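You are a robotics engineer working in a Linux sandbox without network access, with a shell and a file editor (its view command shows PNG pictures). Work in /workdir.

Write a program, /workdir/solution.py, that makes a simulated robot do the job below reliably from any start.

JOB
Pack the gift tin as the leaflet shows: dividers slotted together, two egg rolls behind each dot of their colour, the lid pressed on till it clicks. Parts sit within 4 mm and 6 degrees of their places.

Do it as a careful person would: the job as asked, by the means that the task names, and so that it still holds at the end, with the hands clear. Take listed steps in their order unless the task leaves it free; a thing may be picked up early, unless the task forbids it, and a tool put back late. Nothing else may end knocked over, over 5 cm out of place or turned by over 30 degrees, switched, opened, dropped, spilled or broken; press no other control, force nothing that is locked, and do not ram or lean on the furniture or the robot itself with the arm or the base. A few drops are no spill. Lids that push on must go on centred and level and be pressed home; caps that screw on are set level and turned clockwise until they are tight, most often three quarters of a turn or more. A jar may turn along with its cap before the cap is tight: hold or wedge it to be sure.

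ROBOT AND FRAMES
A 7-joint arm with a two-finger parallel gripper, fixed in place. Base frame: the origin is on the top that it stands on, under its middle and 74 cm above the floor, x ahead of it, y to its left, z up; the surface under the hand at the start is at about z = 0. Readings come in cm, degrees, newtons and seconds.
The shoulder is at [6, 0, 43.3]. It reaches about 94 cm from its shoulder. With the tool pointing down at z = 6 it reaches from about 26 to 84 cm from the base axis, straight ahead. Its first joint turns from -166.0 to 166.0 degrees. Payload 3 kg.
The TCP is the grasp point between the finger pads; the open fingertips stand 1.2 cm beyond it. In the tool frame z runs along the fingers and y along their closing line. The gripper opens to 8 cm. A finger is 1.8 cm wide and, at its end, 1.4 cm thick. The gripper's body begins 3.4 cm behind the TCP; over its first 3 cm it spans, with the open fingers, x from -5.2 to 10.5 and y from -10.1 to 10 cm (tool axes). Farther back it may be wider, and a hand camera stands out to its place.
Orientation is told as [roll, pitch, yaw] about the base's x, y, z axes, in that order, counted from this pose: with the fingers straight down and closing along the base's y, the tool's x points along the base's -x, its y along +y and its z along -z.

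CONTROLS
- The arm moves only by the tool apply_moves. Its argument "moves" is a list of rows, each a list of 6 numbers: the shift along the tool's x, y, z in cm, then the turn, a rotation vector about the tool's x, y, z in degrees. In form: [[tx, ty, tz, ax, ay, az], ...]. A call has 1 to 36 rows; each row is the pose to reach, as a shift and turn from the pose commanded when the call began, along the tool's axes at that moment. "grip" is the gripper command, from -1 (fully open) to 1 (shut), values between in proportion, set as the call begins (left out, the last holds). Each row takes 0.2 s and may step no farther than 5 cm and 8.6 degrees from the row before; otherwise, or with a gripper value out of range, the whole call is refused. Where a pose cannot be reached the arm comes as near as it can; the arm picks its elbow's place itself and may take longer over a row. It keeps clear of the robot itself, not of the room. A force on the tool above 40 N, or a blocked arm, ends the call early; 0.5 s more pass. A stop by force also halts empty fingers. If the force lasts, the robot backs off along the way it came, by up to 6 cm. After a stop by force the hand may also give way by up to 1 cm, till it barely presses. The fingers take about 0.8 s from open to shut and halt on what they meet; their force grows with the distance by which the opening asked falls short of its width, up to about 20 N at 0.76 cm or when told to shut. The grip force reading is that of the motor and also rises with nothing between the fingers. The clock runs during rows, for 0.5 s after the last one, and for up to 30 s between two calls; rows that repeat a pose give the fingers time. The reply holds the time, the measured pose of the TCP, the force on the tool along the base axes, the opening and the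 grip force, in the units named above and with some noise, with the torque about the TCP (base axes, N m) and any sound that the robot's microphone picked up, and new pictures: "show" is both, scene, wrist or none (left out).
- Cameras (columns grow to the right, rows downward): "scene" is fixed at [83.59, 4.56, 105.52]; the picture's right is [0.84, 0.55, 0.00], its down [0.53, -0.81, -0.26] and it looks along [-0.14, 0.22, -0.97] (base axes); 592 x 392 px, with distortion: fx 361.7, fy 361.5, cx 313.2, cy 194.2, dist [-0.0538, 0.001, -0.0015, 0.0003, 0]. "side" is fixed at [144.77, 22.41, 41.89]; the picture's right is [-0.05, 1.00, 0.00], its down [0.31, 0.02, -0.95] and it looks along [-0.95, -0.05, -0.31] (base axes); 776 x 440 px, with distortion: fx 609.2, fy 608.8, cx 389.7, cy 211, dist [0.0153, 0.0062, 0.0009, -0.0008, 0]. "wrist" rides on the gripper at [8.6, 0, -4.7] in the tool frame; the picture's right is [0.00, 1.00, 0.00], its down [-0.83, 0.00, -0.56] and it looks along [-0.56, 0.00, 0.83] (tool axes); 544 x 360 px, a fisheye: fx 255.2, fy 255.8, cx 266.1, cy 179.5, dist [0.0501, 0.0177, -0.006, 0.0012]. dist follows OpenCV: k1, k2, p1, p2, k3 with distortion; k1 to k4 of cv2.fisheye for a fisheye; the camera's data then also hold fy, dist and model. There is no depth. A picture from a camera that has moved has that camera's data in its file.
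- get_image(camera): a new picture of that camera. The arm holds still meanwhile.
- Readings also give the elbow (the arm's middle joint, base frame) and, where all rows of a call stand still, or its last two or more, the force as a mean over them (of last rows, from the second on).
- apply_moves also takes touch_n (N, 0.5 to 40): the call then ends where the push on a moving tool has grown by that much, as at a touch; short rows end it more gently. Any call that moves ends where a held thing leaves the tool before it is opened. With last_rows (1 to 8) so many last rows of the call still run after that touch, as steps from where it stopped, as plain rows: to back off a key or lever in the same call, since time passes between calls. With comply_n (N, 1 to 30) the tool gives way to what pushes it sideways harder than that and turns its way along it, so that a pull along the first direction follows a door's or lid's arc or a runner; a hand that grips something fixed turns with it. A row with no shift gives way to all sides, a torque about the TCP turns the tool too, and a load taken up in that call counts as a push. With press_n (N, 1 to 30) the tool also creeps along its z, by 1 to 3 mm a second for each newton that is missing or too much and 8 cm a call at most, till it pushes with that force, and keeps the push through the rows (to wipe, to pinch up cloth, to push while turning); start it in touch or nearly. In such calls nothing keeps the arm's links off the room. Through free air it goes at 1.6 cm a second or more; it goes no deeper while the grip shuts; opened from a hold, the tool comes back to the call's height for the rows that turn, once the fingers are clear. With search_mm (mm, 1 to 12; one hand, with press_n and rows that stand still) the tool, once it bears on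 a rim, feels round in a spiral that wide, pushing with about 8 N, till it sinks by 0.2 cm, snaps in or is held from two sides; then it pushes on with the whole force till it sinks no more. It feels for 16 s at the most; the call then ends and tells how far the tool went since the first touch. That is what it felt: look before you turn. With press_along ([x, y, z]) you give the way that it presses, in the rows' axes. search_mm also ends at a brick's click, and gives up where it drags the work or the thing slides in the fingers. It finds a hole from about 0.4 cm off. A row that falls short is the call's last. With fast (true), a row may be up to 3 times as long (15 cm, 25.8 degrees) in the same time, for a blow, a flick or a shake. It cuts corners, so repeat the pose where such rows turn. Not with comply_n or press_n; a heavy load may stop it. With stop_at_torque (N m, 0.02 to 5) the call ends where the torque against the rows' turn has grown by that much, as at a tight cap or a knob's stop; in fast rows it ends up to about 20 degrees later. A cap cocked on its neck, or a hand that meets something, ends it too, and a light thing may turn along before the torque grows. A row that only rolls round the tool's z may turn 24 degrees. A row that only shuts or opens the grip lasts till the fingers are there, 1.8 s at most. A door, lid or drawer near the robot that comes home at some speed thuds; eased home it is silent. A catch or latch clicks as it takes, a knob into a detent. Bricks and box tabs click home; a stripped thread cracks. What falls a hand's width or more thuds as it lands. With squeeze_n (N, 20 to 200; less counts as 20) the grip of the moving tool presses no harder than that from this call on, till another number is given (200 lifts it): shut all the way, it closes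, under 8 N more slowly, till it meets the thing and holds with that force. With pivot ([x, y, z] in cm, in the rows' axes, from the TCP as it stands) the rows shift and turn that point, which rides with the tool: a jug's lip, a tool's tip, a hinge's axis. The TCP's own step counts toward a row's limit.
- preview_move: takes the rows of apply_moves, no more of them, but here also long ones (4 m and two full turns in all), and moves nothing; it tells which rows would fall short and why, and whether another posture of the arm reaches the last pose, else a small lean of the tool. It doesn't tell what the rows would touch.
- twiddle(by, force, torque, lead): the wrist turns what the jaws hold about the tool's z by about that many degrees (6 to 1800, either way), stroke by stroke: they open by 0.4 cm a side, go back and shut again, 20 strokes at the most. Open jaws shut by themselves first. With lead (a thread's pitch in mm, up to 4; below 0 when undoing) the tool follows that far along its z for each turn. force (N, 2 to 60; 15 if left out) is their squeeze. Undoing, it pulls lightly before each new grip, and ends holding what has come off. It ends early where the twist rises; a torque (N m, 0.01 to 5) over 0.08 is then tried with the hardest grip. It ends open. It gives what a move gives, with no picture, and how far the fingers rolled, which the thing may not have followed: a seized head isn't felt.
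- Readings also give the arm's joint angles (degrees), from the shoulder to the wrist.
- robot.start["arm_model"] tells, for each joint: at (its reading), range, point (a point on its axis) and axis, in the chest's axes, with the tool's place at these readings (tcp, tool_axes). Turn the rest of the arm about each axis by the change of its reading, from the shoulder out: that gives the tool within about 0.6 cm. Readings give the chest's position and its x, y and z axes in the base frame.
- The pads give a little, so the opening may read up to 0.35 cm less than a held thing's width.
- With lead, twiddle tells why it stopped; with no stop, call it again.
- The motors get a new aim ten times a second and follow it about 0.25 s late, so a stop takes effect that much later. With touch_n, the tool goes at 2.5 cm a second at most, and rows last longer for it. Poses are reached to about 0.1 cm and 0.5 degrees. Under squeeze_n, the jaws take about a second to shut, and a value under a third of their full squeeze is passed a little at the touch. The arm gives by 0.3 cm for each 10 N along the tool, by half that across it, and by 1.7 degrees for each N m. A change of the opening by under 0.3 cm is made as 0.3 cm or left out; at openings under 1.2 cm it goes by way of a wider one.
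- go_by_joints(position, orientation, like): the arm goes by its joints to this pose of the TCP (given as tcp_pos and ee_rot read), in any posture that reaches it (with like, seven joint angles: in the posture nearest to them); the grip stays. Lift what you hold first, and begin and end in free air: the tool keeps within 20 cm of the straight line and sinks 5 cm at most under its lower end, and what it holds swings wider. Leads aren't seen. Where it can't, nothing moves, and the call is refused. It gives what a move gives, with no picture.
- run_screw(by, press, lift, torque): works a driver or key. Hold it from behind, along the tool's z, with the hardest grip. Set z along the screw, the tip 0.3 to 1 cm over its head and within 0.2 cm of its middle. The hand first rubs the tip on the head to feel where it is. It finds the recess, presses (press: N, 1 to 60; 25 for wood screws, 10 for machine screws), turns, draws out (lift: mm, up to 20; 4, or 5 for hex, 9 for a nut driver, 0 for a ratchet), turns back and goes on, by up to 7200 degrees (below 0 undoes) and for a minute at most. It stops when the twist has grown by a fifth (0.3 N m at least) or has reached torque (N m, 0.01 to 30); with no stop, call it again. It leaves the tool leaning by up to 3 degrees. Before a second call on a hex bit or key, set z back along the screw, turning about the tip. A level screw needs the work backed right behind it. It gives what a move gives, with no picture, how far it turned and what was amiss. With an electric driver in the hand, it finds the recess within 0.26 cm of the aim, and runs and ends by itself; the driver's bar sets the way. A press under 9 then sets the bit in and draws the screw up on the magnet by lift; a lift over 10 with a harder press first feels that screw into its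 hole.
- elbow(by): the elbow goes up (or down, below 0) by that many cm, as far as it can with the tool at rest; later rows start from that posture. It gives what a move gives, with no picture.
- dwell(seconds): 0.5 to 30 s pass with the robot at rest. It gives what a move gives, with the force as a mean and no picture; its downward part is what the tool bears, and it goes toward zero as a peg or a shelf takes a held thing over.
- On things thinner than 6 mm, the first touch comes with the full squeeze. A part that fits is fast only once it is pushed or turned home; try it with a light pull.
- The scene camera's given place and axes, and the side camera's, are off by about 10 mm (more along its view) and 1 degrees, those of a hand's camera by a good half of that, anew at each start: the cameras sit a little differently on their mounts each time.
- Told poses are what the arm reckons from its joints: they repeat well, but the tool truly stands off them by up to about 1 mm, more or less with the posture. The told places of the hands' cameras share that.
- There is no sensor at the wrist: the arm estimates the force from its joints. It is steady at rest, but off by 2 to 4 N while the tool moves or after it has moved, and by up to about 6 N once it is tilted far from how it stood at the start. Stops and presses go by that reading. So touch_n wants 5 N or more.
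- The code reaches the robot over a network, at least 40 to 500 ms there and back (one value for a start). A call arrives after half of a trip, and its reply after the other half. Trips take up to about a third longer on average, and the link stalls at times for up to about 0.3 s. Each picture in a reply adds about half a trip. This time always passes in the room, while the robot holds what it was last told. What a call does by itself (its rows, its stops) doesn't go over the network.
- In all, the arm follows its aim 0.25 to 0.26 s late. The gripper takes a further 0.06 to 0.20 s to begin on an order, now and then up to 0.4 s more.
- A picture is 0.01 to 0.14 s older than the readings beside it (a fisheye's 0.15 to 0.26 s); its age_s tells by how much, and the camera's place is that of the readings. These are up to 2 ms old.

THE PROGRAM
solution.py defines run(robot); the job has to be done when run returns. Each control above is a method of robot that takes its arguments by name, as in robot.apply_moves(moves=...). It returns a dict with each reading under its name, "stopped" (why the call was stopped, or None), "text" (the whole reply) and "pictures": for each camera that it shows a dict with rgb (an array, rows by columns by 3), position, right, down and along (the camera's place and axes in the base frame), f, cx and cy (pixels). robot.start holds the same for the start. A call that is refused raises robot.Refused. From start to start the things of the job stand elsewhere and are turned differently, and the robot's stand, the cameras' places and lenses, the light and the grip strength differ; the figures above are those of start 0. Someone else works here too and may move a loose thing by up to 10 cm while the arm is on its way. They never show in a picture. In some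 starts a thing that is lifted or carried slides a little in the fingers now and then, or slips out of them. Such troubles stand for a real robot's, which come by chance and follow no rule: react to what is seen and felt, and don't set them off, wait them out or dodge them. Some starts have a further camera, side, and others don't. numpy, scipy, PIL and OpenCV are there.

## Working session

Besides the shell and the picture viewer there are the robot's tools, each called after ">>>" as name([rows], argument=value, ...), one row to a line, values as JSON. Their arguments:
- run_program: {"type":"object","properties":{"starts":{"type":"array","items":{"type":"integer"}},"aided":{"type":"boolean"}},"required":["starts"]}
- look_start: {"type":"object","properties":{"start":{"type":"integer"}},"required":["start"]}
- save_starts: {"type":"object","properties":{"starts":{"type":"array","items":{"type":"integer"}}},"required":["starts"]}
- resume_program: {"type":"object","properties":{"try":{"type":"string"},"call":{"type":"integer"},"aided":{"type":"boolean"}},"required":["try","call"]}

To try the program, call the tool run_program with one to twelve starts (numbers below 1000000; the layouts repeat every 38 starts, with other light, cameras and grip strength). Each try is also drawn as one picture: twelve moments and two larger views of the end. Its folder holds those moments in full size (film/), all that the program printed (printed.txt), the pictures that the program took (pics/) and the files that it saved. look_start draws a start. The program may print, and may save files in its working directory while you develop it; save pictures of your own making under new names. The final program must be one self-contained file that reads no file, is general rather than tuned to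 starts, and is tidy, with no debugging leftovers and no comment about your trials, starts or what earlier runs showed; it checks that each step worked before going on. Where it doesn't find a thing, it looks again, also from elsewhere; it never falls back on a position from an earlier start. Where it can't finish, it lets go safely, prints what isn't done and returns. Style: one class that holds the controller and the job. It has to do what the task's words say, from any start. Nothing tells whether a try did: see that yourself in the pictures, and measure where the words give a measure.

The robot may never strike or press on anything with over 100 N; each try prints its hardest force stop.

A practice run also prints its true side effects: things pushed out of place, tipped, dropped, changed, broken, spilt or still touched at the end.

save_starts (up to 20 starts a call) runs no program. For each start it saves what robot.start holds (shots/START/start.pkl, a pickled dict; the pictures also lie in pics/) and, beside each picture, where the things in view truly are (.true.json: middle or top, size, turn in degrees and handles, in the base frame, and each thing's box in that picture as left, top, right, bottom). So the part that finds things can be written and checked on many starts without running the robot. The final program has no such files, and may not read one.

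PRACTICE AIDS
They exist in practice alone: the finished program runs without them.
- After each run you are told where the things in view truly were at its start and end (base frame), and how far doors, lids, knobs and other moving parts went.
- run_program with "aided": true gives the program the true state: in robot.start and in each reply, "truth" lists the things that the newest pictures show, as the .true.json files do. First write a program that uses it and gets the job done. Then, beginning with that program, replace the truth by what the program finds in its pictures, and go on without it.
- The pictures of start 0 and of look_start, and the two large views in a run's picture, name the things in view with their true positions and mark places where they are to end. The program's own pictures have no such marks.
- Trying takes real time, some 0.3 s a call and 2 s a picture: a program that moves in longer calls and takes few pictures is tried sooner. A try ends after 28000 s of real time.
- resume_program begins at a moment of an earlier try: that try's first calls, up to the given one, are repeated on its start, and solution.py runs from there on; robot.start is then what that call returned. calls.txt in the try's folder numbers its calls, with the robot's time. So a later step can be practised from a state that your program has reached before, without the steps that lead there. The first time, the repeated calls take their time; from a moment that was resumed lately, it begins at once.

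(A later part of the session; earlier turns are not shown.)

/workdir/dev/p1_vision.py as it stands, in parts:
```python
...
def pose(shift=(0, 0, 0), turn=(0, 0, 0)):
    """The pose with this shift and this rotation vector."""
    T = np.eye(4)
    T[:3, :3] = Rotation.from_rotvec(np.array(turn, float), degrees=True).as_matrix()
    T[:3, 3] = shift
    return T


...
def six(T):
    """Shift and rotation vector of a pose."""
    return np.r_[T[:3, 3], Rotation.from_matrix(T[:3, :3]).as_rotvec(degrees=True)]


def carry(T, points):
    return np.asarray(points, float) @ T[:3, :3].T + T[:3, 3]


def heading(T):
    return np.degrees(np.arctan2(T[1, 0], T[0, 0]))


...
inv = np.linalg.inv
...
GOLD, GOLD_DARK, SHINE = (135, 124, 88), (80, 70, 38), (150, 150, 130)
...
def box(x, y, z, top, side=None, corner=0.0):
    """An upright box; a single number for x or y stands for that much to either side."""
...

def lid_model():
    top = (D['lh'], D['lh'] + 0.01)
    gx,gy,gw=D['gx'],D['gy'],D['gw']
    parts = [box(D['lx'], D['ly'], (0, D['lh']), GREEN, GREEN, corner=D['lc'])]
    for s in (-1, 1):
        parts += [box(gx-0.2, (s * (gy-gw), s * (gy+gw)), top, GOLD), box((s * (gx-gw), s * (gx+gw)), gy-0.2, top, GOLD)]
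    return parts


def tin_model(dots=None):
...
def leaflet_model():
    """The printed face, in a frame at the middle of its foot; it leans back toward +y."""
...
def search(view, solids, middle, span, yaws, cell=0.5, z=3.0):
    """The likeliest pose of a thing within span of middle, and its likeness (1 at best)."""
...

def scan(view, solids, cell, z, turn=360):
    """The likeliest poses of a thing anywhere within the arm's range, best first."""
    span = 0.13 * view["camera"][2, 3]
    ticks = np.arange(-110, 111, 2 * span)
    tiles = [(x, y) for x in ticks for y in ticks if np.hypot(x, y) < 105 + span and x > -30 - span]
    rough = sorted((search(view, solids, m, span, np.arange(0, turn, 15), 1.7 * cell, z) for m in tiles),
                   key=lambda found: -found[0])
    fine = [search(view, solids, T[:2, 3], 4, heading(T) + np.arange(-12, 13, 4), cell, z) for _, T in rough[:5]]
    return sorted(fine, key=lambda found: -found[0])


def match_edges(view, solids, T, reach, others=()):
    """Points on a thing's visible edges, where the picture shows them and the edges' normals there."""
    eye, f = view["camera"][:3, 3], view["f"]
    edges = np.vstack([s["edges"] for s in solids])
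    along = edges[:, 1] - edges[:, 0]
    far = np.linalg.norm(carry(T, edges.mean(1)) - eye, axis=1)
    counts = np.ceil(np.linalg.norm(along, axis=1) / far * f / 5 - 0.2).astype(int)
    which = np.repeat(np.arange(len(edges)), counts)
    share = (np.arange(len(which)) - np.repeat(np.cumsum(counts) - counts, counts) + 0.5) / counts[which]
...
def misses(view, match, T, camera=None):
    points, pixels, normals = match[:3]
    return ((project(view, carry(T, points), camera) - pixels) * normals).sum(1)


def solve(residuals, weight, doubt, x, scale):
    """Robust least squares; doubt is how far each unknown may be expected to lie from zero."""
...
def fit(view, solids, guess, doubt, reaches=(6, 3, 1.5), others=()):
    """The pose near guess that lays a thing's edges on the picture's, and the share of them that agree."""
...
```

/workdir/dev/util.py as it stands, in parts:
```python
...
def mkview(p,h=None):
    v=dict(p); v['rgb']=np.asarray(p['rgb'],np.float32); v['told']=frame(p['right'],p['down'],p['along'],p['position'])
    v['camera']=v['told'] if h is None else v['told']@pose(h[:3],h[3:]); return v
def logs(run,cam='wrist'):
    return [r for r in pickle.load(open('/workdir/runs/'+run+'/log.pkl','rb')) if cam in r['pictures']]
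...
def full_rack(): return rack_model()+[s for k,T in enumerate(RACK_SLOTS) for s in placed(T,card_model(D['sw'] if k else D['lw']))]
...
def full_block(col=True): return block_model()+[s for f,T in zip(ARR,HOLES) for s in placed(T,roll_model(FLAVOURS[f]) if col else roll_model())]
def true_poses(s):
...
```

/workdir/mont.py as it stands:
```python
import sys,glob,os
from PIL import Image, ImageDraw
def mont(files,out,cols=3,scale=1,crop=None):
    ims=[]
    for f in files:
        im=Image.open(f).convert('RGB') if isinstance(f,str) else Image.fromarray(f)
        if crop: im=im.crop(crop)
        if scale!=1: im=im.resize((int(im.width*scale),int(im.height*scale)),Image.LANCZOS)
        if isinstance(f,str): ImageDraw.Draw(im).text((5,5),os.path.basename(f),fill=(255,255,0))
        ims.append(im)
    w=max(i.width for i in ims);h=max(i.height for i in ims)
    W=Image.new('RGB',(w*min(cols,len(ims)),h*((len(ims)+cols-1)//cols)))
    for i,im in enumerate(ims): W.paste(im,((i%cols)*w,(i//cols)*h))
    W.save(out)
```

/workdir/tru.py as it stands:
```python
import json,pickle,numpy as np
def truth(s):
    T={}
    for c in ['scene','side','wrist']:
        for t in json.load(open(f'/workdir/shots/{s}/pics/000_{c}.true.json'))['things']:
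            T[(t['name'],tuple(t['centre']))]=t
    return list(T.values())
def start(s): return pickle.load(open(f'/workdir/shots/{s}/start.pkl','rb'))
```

View /workdir/v/a.png

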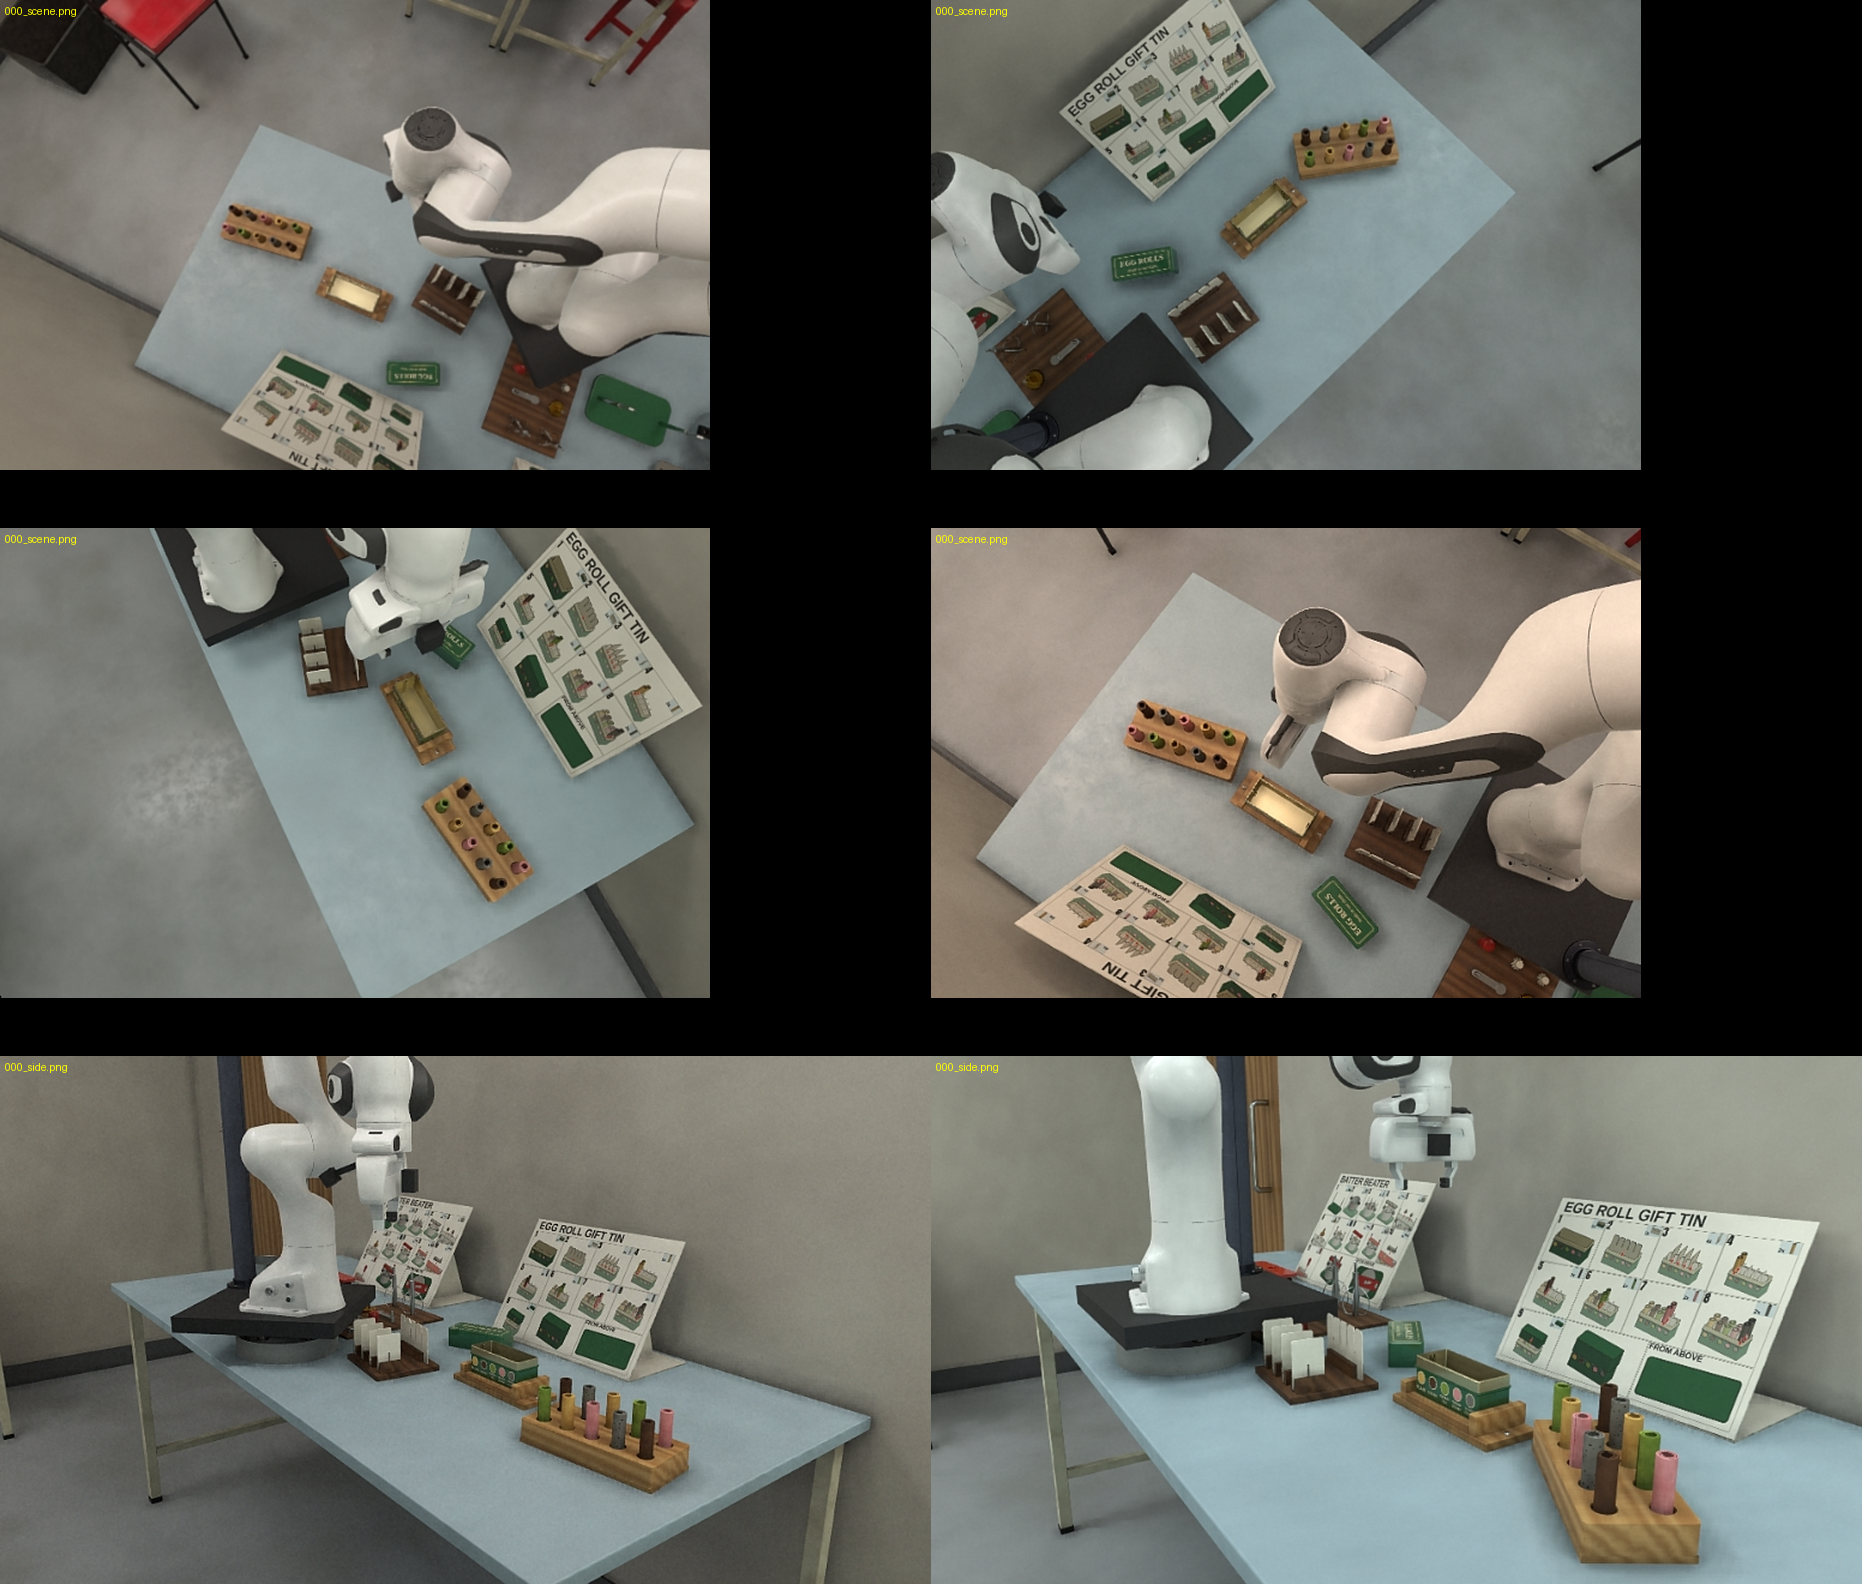

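View /workdir/v/b.png

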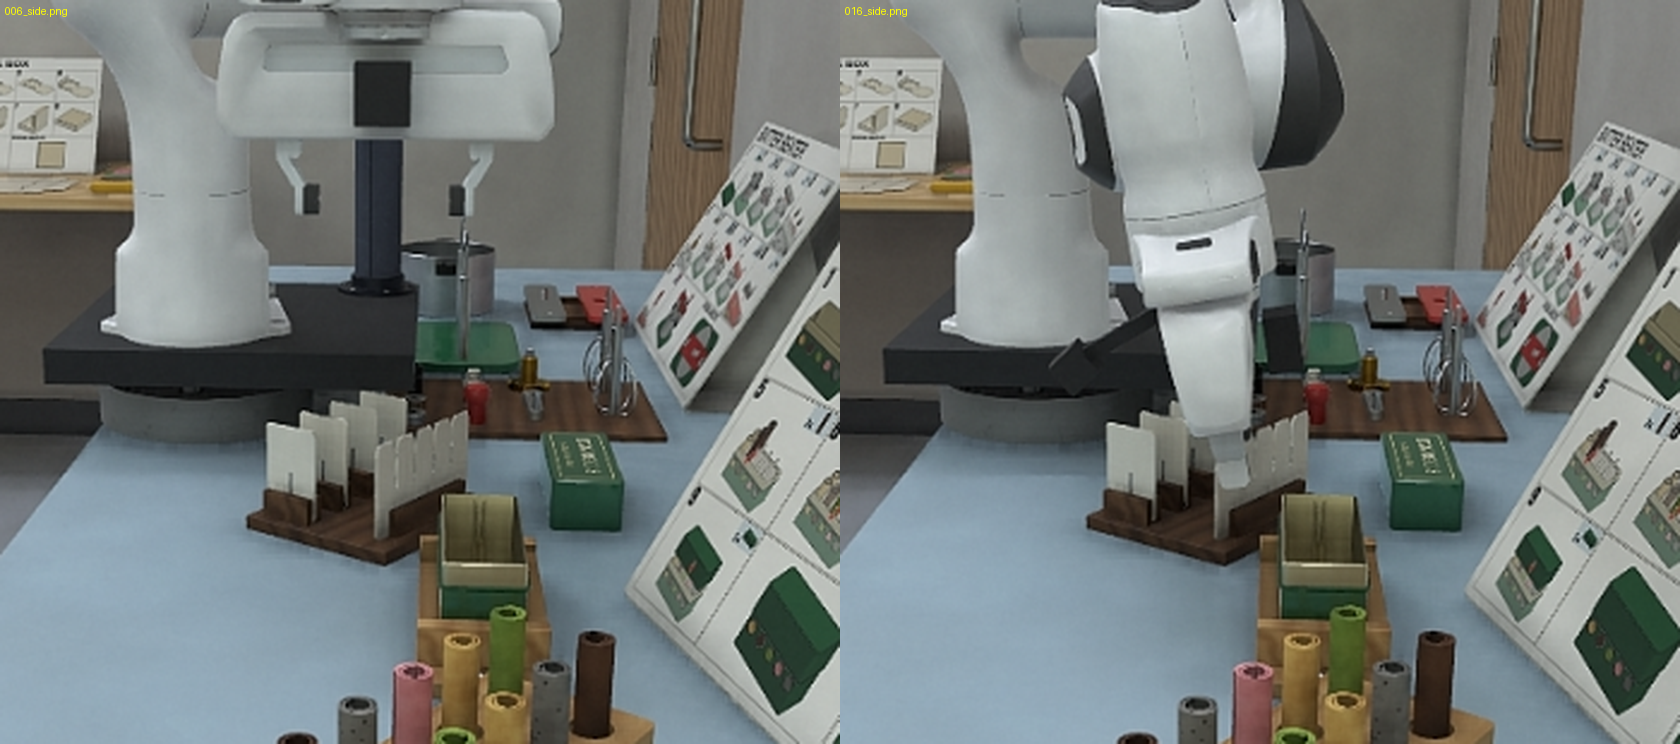

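```bash
cd /workdir; cat > dev/t6.py <<'E'
from util import *
L=logs('006_start0'); print([(i,r['name']) for i,r in enumerate(L)])
idx=[i for i,r in enumerate(L) if r['name']=='hover']; print(idx)
mont([L[i]['pictures']['wrist']['rgb'] for i in idx],'v/a.png',3,1.25)
E
python dev/t6.py
```

```text
[(0, 'hover'), (1, 'in'), (2, 'doneL'), (3, 'tinL'), (4, 'tinL'), (5, 'preS'), (6, 'atS'), (7, 'heldS'), (8, 'hover'), (9, 'in'), (10, 'doneS'), (11, 'pushS'), (12, 'preS'), (13, 'atS'), (14, 'heldS'), (15, 'hover'), (16, 'in'), (17, 'doneS'), (18, 'preS'), (19, 'atS'), (20, 'heldS'), (21, 'hover'), (22, 'in'), (23, 'doneS'), (24, 'preS'), (25, 'atS'), (26, 'heldS'), (27, 'hover'), (28, 'in'), (29, 'doneS'), (30, 'tinS'), (31, 'tinS'), (32, 'tinS'), (33, 'preR'), (34, 'atR'), (35, 'gripR'), (36, 'heldR'), (37, 'hover'), (38, 'in'), (39, 'doneR'), (40, 'preR'), (41, 'atR'), (42, 'gripR'), (43, 'heldR'), (44, 'hover'), (45, 'in'), (46, 'doneR'), (47, 'preR'), (48, 'atR'), (49, 'gripR'), (50, 'heldR'), (51, 'hover'), (52, 'in'), (53, 'doneR'), (54, 'preD'), (55, 'atD'), (56, 'gripD'), (57, 'heldD'), (58, 'hover'), (59, 'in'), (60, 'inD'), (61, 'inD'), (62, 'inD'), (63, 'inD'), (64, 'inD'), (65, 'inD'), (66, 'inD'), (67, 'inD'), (68, 'doneD')]
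[0, 8, 15, 21, 27, 37, 44, 51, 58]
```

View /workdir/v/a.png

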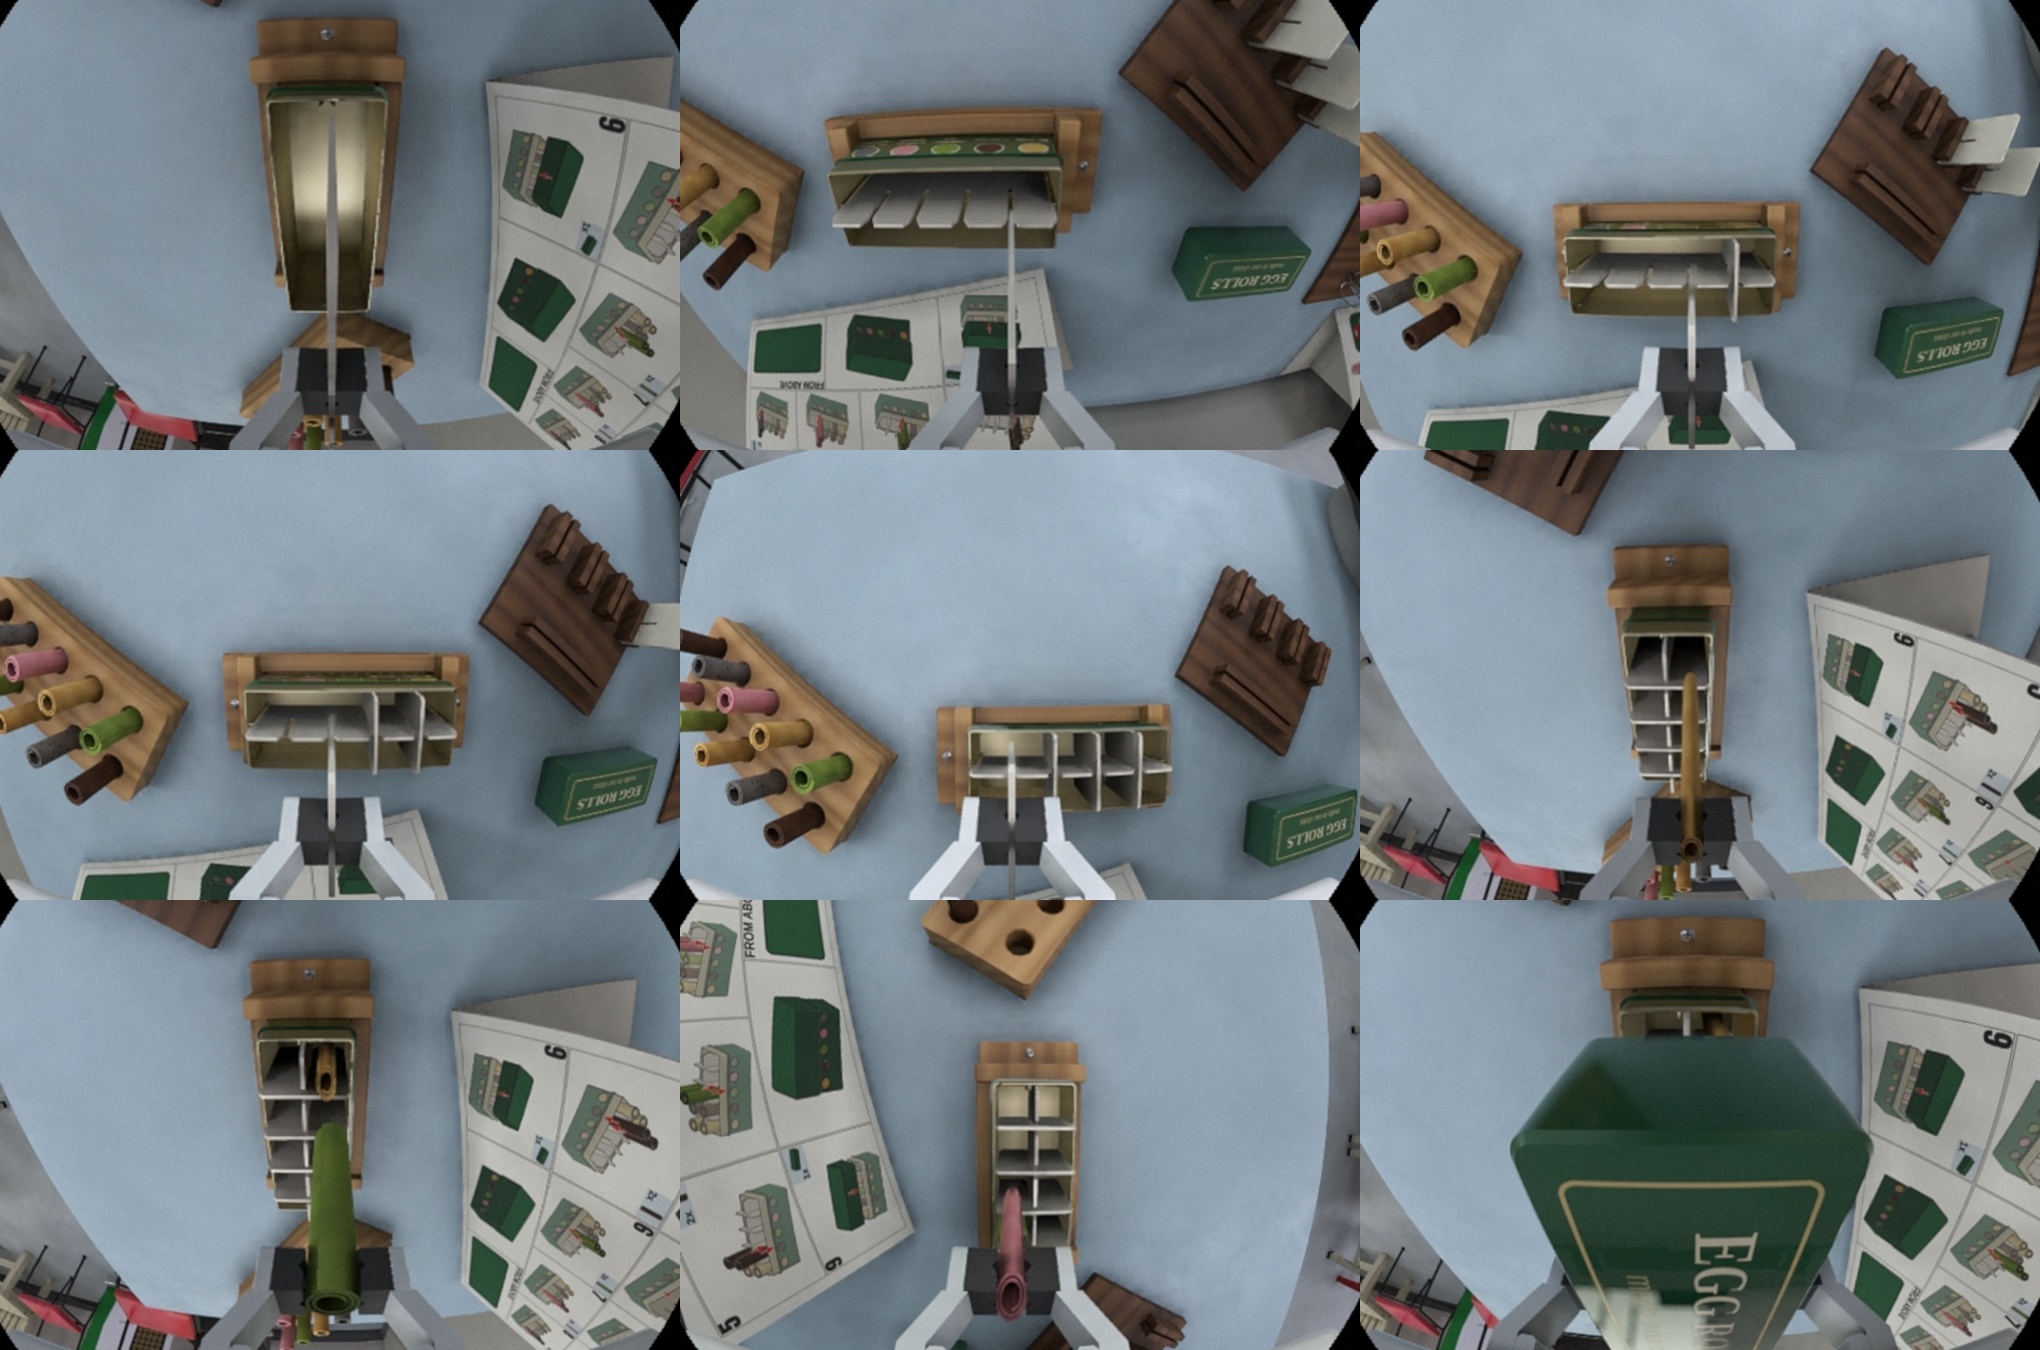

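```bash
cd /workdir; python - <<'E'
s=open('dev/p1_vision.py').read()
s=s.replace('''box((s * (gx-gw), s * (gx+gw)), gy-0.2, top, GOLD)]
''','''box((s * (gx-gw), s * (gx+gw)), gy-0.2, top, GOLD)]
    if text:
        parts.append(box(4.9, (0.1, 1.3), top, (95, 120, 95)))
''').replace('def lid_model():','def lid_model(text=False):')
a=s.index('def scan'); b=s.index('def match_edges')
s=s[:a]+'''def scan(view, solids, tiles, span, cell, z):
    """The likeliest poses of a thing, best first; tiles are pairs of a place and the yaws to try round it."""
    rough = [search(view, solids, middle, span, yaws, 1.7 * cell, z) for middle, yaws in tiles]
    rough = [T for likeness, T in sorted(rough, key=lambda found: -found[0])[:7] if likeness > 0.2]
    fine = [search(view, solids, T[:2, 3], 8 * cell, heading(T) + np.arange(-12, 13, 4), cell, z) for T in rough]
    return sorted(fine, key=lambda found: -found[0])


'''+s[b:]
open('dev/p1_vision.py','w').write(s)
E
cat > dev/layouts.py <<'E'
from util import *
cv2.setNumThreads(1); out={}
for s in range(int(sys.argv[1]),38,2):
    tp=true_poses(s); best={'tin':(0,),'leaflet':(0,)}
    if 'block' not in tp or 'lid' not in tp: print(s,'missing',list(tp))
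    mid=(tp['rack'][:2,3]+tp['block'][:2,3])/2; d=tp['block'][:2,3]-tp['rack'][:2,3]; yaw=np.degrees(np.arctan2(d[1],d[0]))
    for cam in ('scene','side'):
        v=mkview(start(s)['pictures'][cam]); things=[(m,tp[n]) for n,m in (('rack',full_rack()),('block',full_block()),('lid',lid_model())) if n in tp]
        fs=[search(v,m,T[:2,3],5 if cam=='scene' else 9,[heading(T)]) for m,T in things]; c,S,T=max([(f[0],f[1],t[1]) for f,t in zip(fs,things)],key=lambda a:a[0])
        C=T@inv(S)@v['camera']; x=np.zeros(6)
        for reach in (5,3,2):
            v['camera']=C@pose(x[:3],x[3:]); ms=[match_edges(v,m,T,reach) for m,T in things]
            x=solve(lambda x:np.concatenate([misses(v,m,t[1],C@pose(x[:3],x[3:])) for m,t in zip(ms,things)]),np.concatenate([m[3] for m in ms]),np.array([2,2,2,1.5,1.5,1.5]),x,reach*.6)
        v['camera']=C@pose(x[:3],x[3:])
        c,S=search(v,tin_model(),mid,12,[y for y in np.arange(-180,180,45) if abs((y-yaw+180)%360-180)<50],z=4); T,q,_=fit(v,tin_model(),S,[1,1,.05,.05,.05,.05],(3,2))
        if c*(1 if cam=='scene' else .8)>best['tin'][0]: best['tin']=(c,T,cam)
        T=best['tin'][1]
        R=scan(v,leaflet_model(),[(carry(T,(x,20,0))[:2],heading(T)+np.arange(-20,21,10)) for x in (-10,10)],11,1.0,8); T,q,_=fit(v,leaflet_model(),R[0][1],[1,1,.05,.05,.05,3],(4,2)) if R else (None,0,0)
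        if R and R[0][0]>best['leaflet'][0]: best['leaflet']=(R[0][0],T,cam)
    tp['tin']=best['tin'][1]; tp['leaflet']=best['leaflet'][1]; out[s]=tp
    print(s,'%.2f'%best['tin'][0],best['tin'][2],six(tp['tin'])[[0,1,5]].round(1),'%.2f'%best['leaflet'][0],best['leaflet'][2],six(inv(tp['tin'])@tp['leaflet'])[[0,1,5]].round(1),'lid',six(inv(tp['leaflet'])@tp['lid'])[[0,1,5]].round(1),flush=True)
pickle.dump(out,open(f'/workdir/dev/lay{sys.argv[1]}.pkl','wb'))
E
export OMP_NUM_THREADS=1 OPENBLAS_NUM_THREADS=1; python dev/layouts.py 0 > dev/o0.txt & python dev/layouts.py 1 > dev/o1.txt; wait; sort -n dev/o0.txt dev/o1.txt
```

```text
0 0.82 scene [52.9 26.9  0. ] 0.81 side [12.6 16.5 15.6] lid [-40.5   3.6 -15.6]
1 0.79 scene [48. 22. -0.] 0.82 side [-1.2 22.5 -5.1] lid [-18.5 -10.1   5.1]
2 0.59 scene [43.1 26.7 -0. ] 0.79 side [-0.3 23.1  2.8] lid [-22.3  -8.9   1.2]
3 0.79 scene [53. 27. -0.] 0.80 side [ 0.8 21.6 -0.7] lid [-22.5  -7.4   8.7]
4 0.76 scene [  45.1    7.1 -135. ] 0.80 scene [ 4.1 19.8 -0.6] lid [-29.3  -7.6   4.6]
5 0.61 scene [47.9 21.8 -0. ] 0.81 side [  7.8  16.5 -13.1] lid [-32.8  -6.   19.1]
6 0.76 scene [53. 27. -0.] 0.81 side [ 8.7 22.3 -0.7] lid [-20.4  -9.1   6.7]
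7 0.71 scene [53.  26.7  0. ] 0.76 side [  7.9  20.4 -10.2] lid [-30.   -4.2  30.2]
8 0.83 scene [48.  21.9  0. ] 0.82 side [ 5.7 24.7 -0.8] lid [-19.3 -10.9  20.8]
9 0.57 side [52.9 26.9 -0. ] 0.79 side [ 8.4 17.6 -2.5] lid [-35.9  -5.  -23.5]
10 0.63 scene [53.1 26.7 -0. ] 0.77 scene [ 10.7  17.9 -12.2] lid [-32.4  -4.8   5.2]
11 0.80 scene [ 27.  37. -90.] 0.67 side [-1.3 20.3  2.6] lid [-20.9  -5.3   0.4]
12 0.78 scene [47.9 21.9  0. ] 0.77 scene [ 9.8 19.2  2.6] lid [-21.6  -9.   -2.6]
13 0.67 side [ 26.8  37.  -90. ] 0.72 scene [-13.4  22.3   0. ] lid [-13.8  -8.7  13. ]
14 0.82 scene [53.1 26.8 -0. ] 0.76 side [-7.4 21.8  2. ] lid [-17.1  -6.7  -0. ]
15 0.74 scene [ 26.7  36.9 -90. ] 0.78 side [ 6.5 22.4 -4.1] lid [-23.2 -12.7  36.1]
16 0.79 scene [ 26.9  37.  -90. ] 0.75 side [10.2 19.5 -4.2] lid [-35.2  -4.4   1.2]
17 0.82 scene [53. 27. -0.] 0.79 side [-6.9 23.   2.8] lid [-13.4  -9.6  18.2]
18 0.78 scene [63.  26.9  0. ] 0.79 scene [10.5 23.3  0.5] lid [-21.5 -10.3 -19.5]
19 0.72 side [ 26.8  27.  -90. ] 0.80 side [ 3.7 22.2  0.7] lid [-28.9 -14.7  25.3]
20 0.73 scene [ 26.8  37.1 -90. ] 0.79 side [ 9.2 24.6 -2.2] lid [-23.8 -14.5  28.2]
21 0.83 scene [48. 22.  0.] 0.82 side [-6.8 23.1  2. ] lid [-17.6 -16.3  12. ]
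22 0.55 side [ 16.8  37.1 -90. ] 0.73 scene [ 1.  22.8  0.2] lid [-26.2  -9.1 -32.2]
23 0.81 scene [48.  21.9  0. ] 0.77 side [-4.1 21.5  2.2] lid [-17.8  -9.1   0.8]
24 0.62 scene [48.  21.8  0. ] 0.83 side [ 2.4 22.7  5. ] lid [-25. -10. -23.]
25 0.68 side [48.  21.8 -0. ] 0.82 side [  8.8  20.7 -10. ] lid [-31.4  -4.8  15. ]
26 0.76 scene [53.  27.1 -0. ] 0.78 side [-10.   20.3  -2. ] lid [-14.5  -7.3   0. ]
27 0.86 scene [  31.    -6.9 -135. ] 0.74 scene [-2.7 22.9 -2.2] lid [-18.5 -17.2  25.2]
28 0.81 scene [43.1 26.8  0. ] 0.75 scene [ 8.7 19.4 -7.3] lid [-31.3  -6.7  -7.7]
29 0.69 scene [ 49.3 -18.5 -45. ] 0.79 side [-9.1 22.5  0.5] lid [-13.8  -9.3  21.5]
30 0.77 scene [48. 22. -0.] 0.81 side [ 3.7 22.8  3.6] lid [-32.2 -11.1 -36.6]
31 0.69 side [48.  21.8 -0. ] 0.81 scene [ 8.1 14.1 -7.4] lid [-33.6  -3.8  23.4]
32 0.79 scene [53. 27. -0.] 0.77 scene [ 9.1 15.3 -1.2] lid [-31.9  -2.  -15.8]
33 0.77 scene [53.1 26.9  0. ] 0.82 side [ 6.7 21.3 -9.3] lid [-32.9 -16.6   5.3]
34 0.80 scene [ 49.4 -18.5 -45. ] 0.81 side [ 1.7 21.2 -2.9] lid [-27.8  -9.6   8.9]
35 0.76 scene [ 26.9  37.  -90. ] 0.79 scene [ 3.  20.1 -3.5] lid [-16.4  -9.6  -8.5]
36 0.84 scene [ 26.9  37.  -90. ] 0.76 side [ 2.2 21.7 -0.3] lid [-18.8  -6.2   3.3]
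37 0.77 scene [48. 22. -0.] 0.76 side [-9.  23.1  1. ] lid [-15.   -6.9  -1. ]
```

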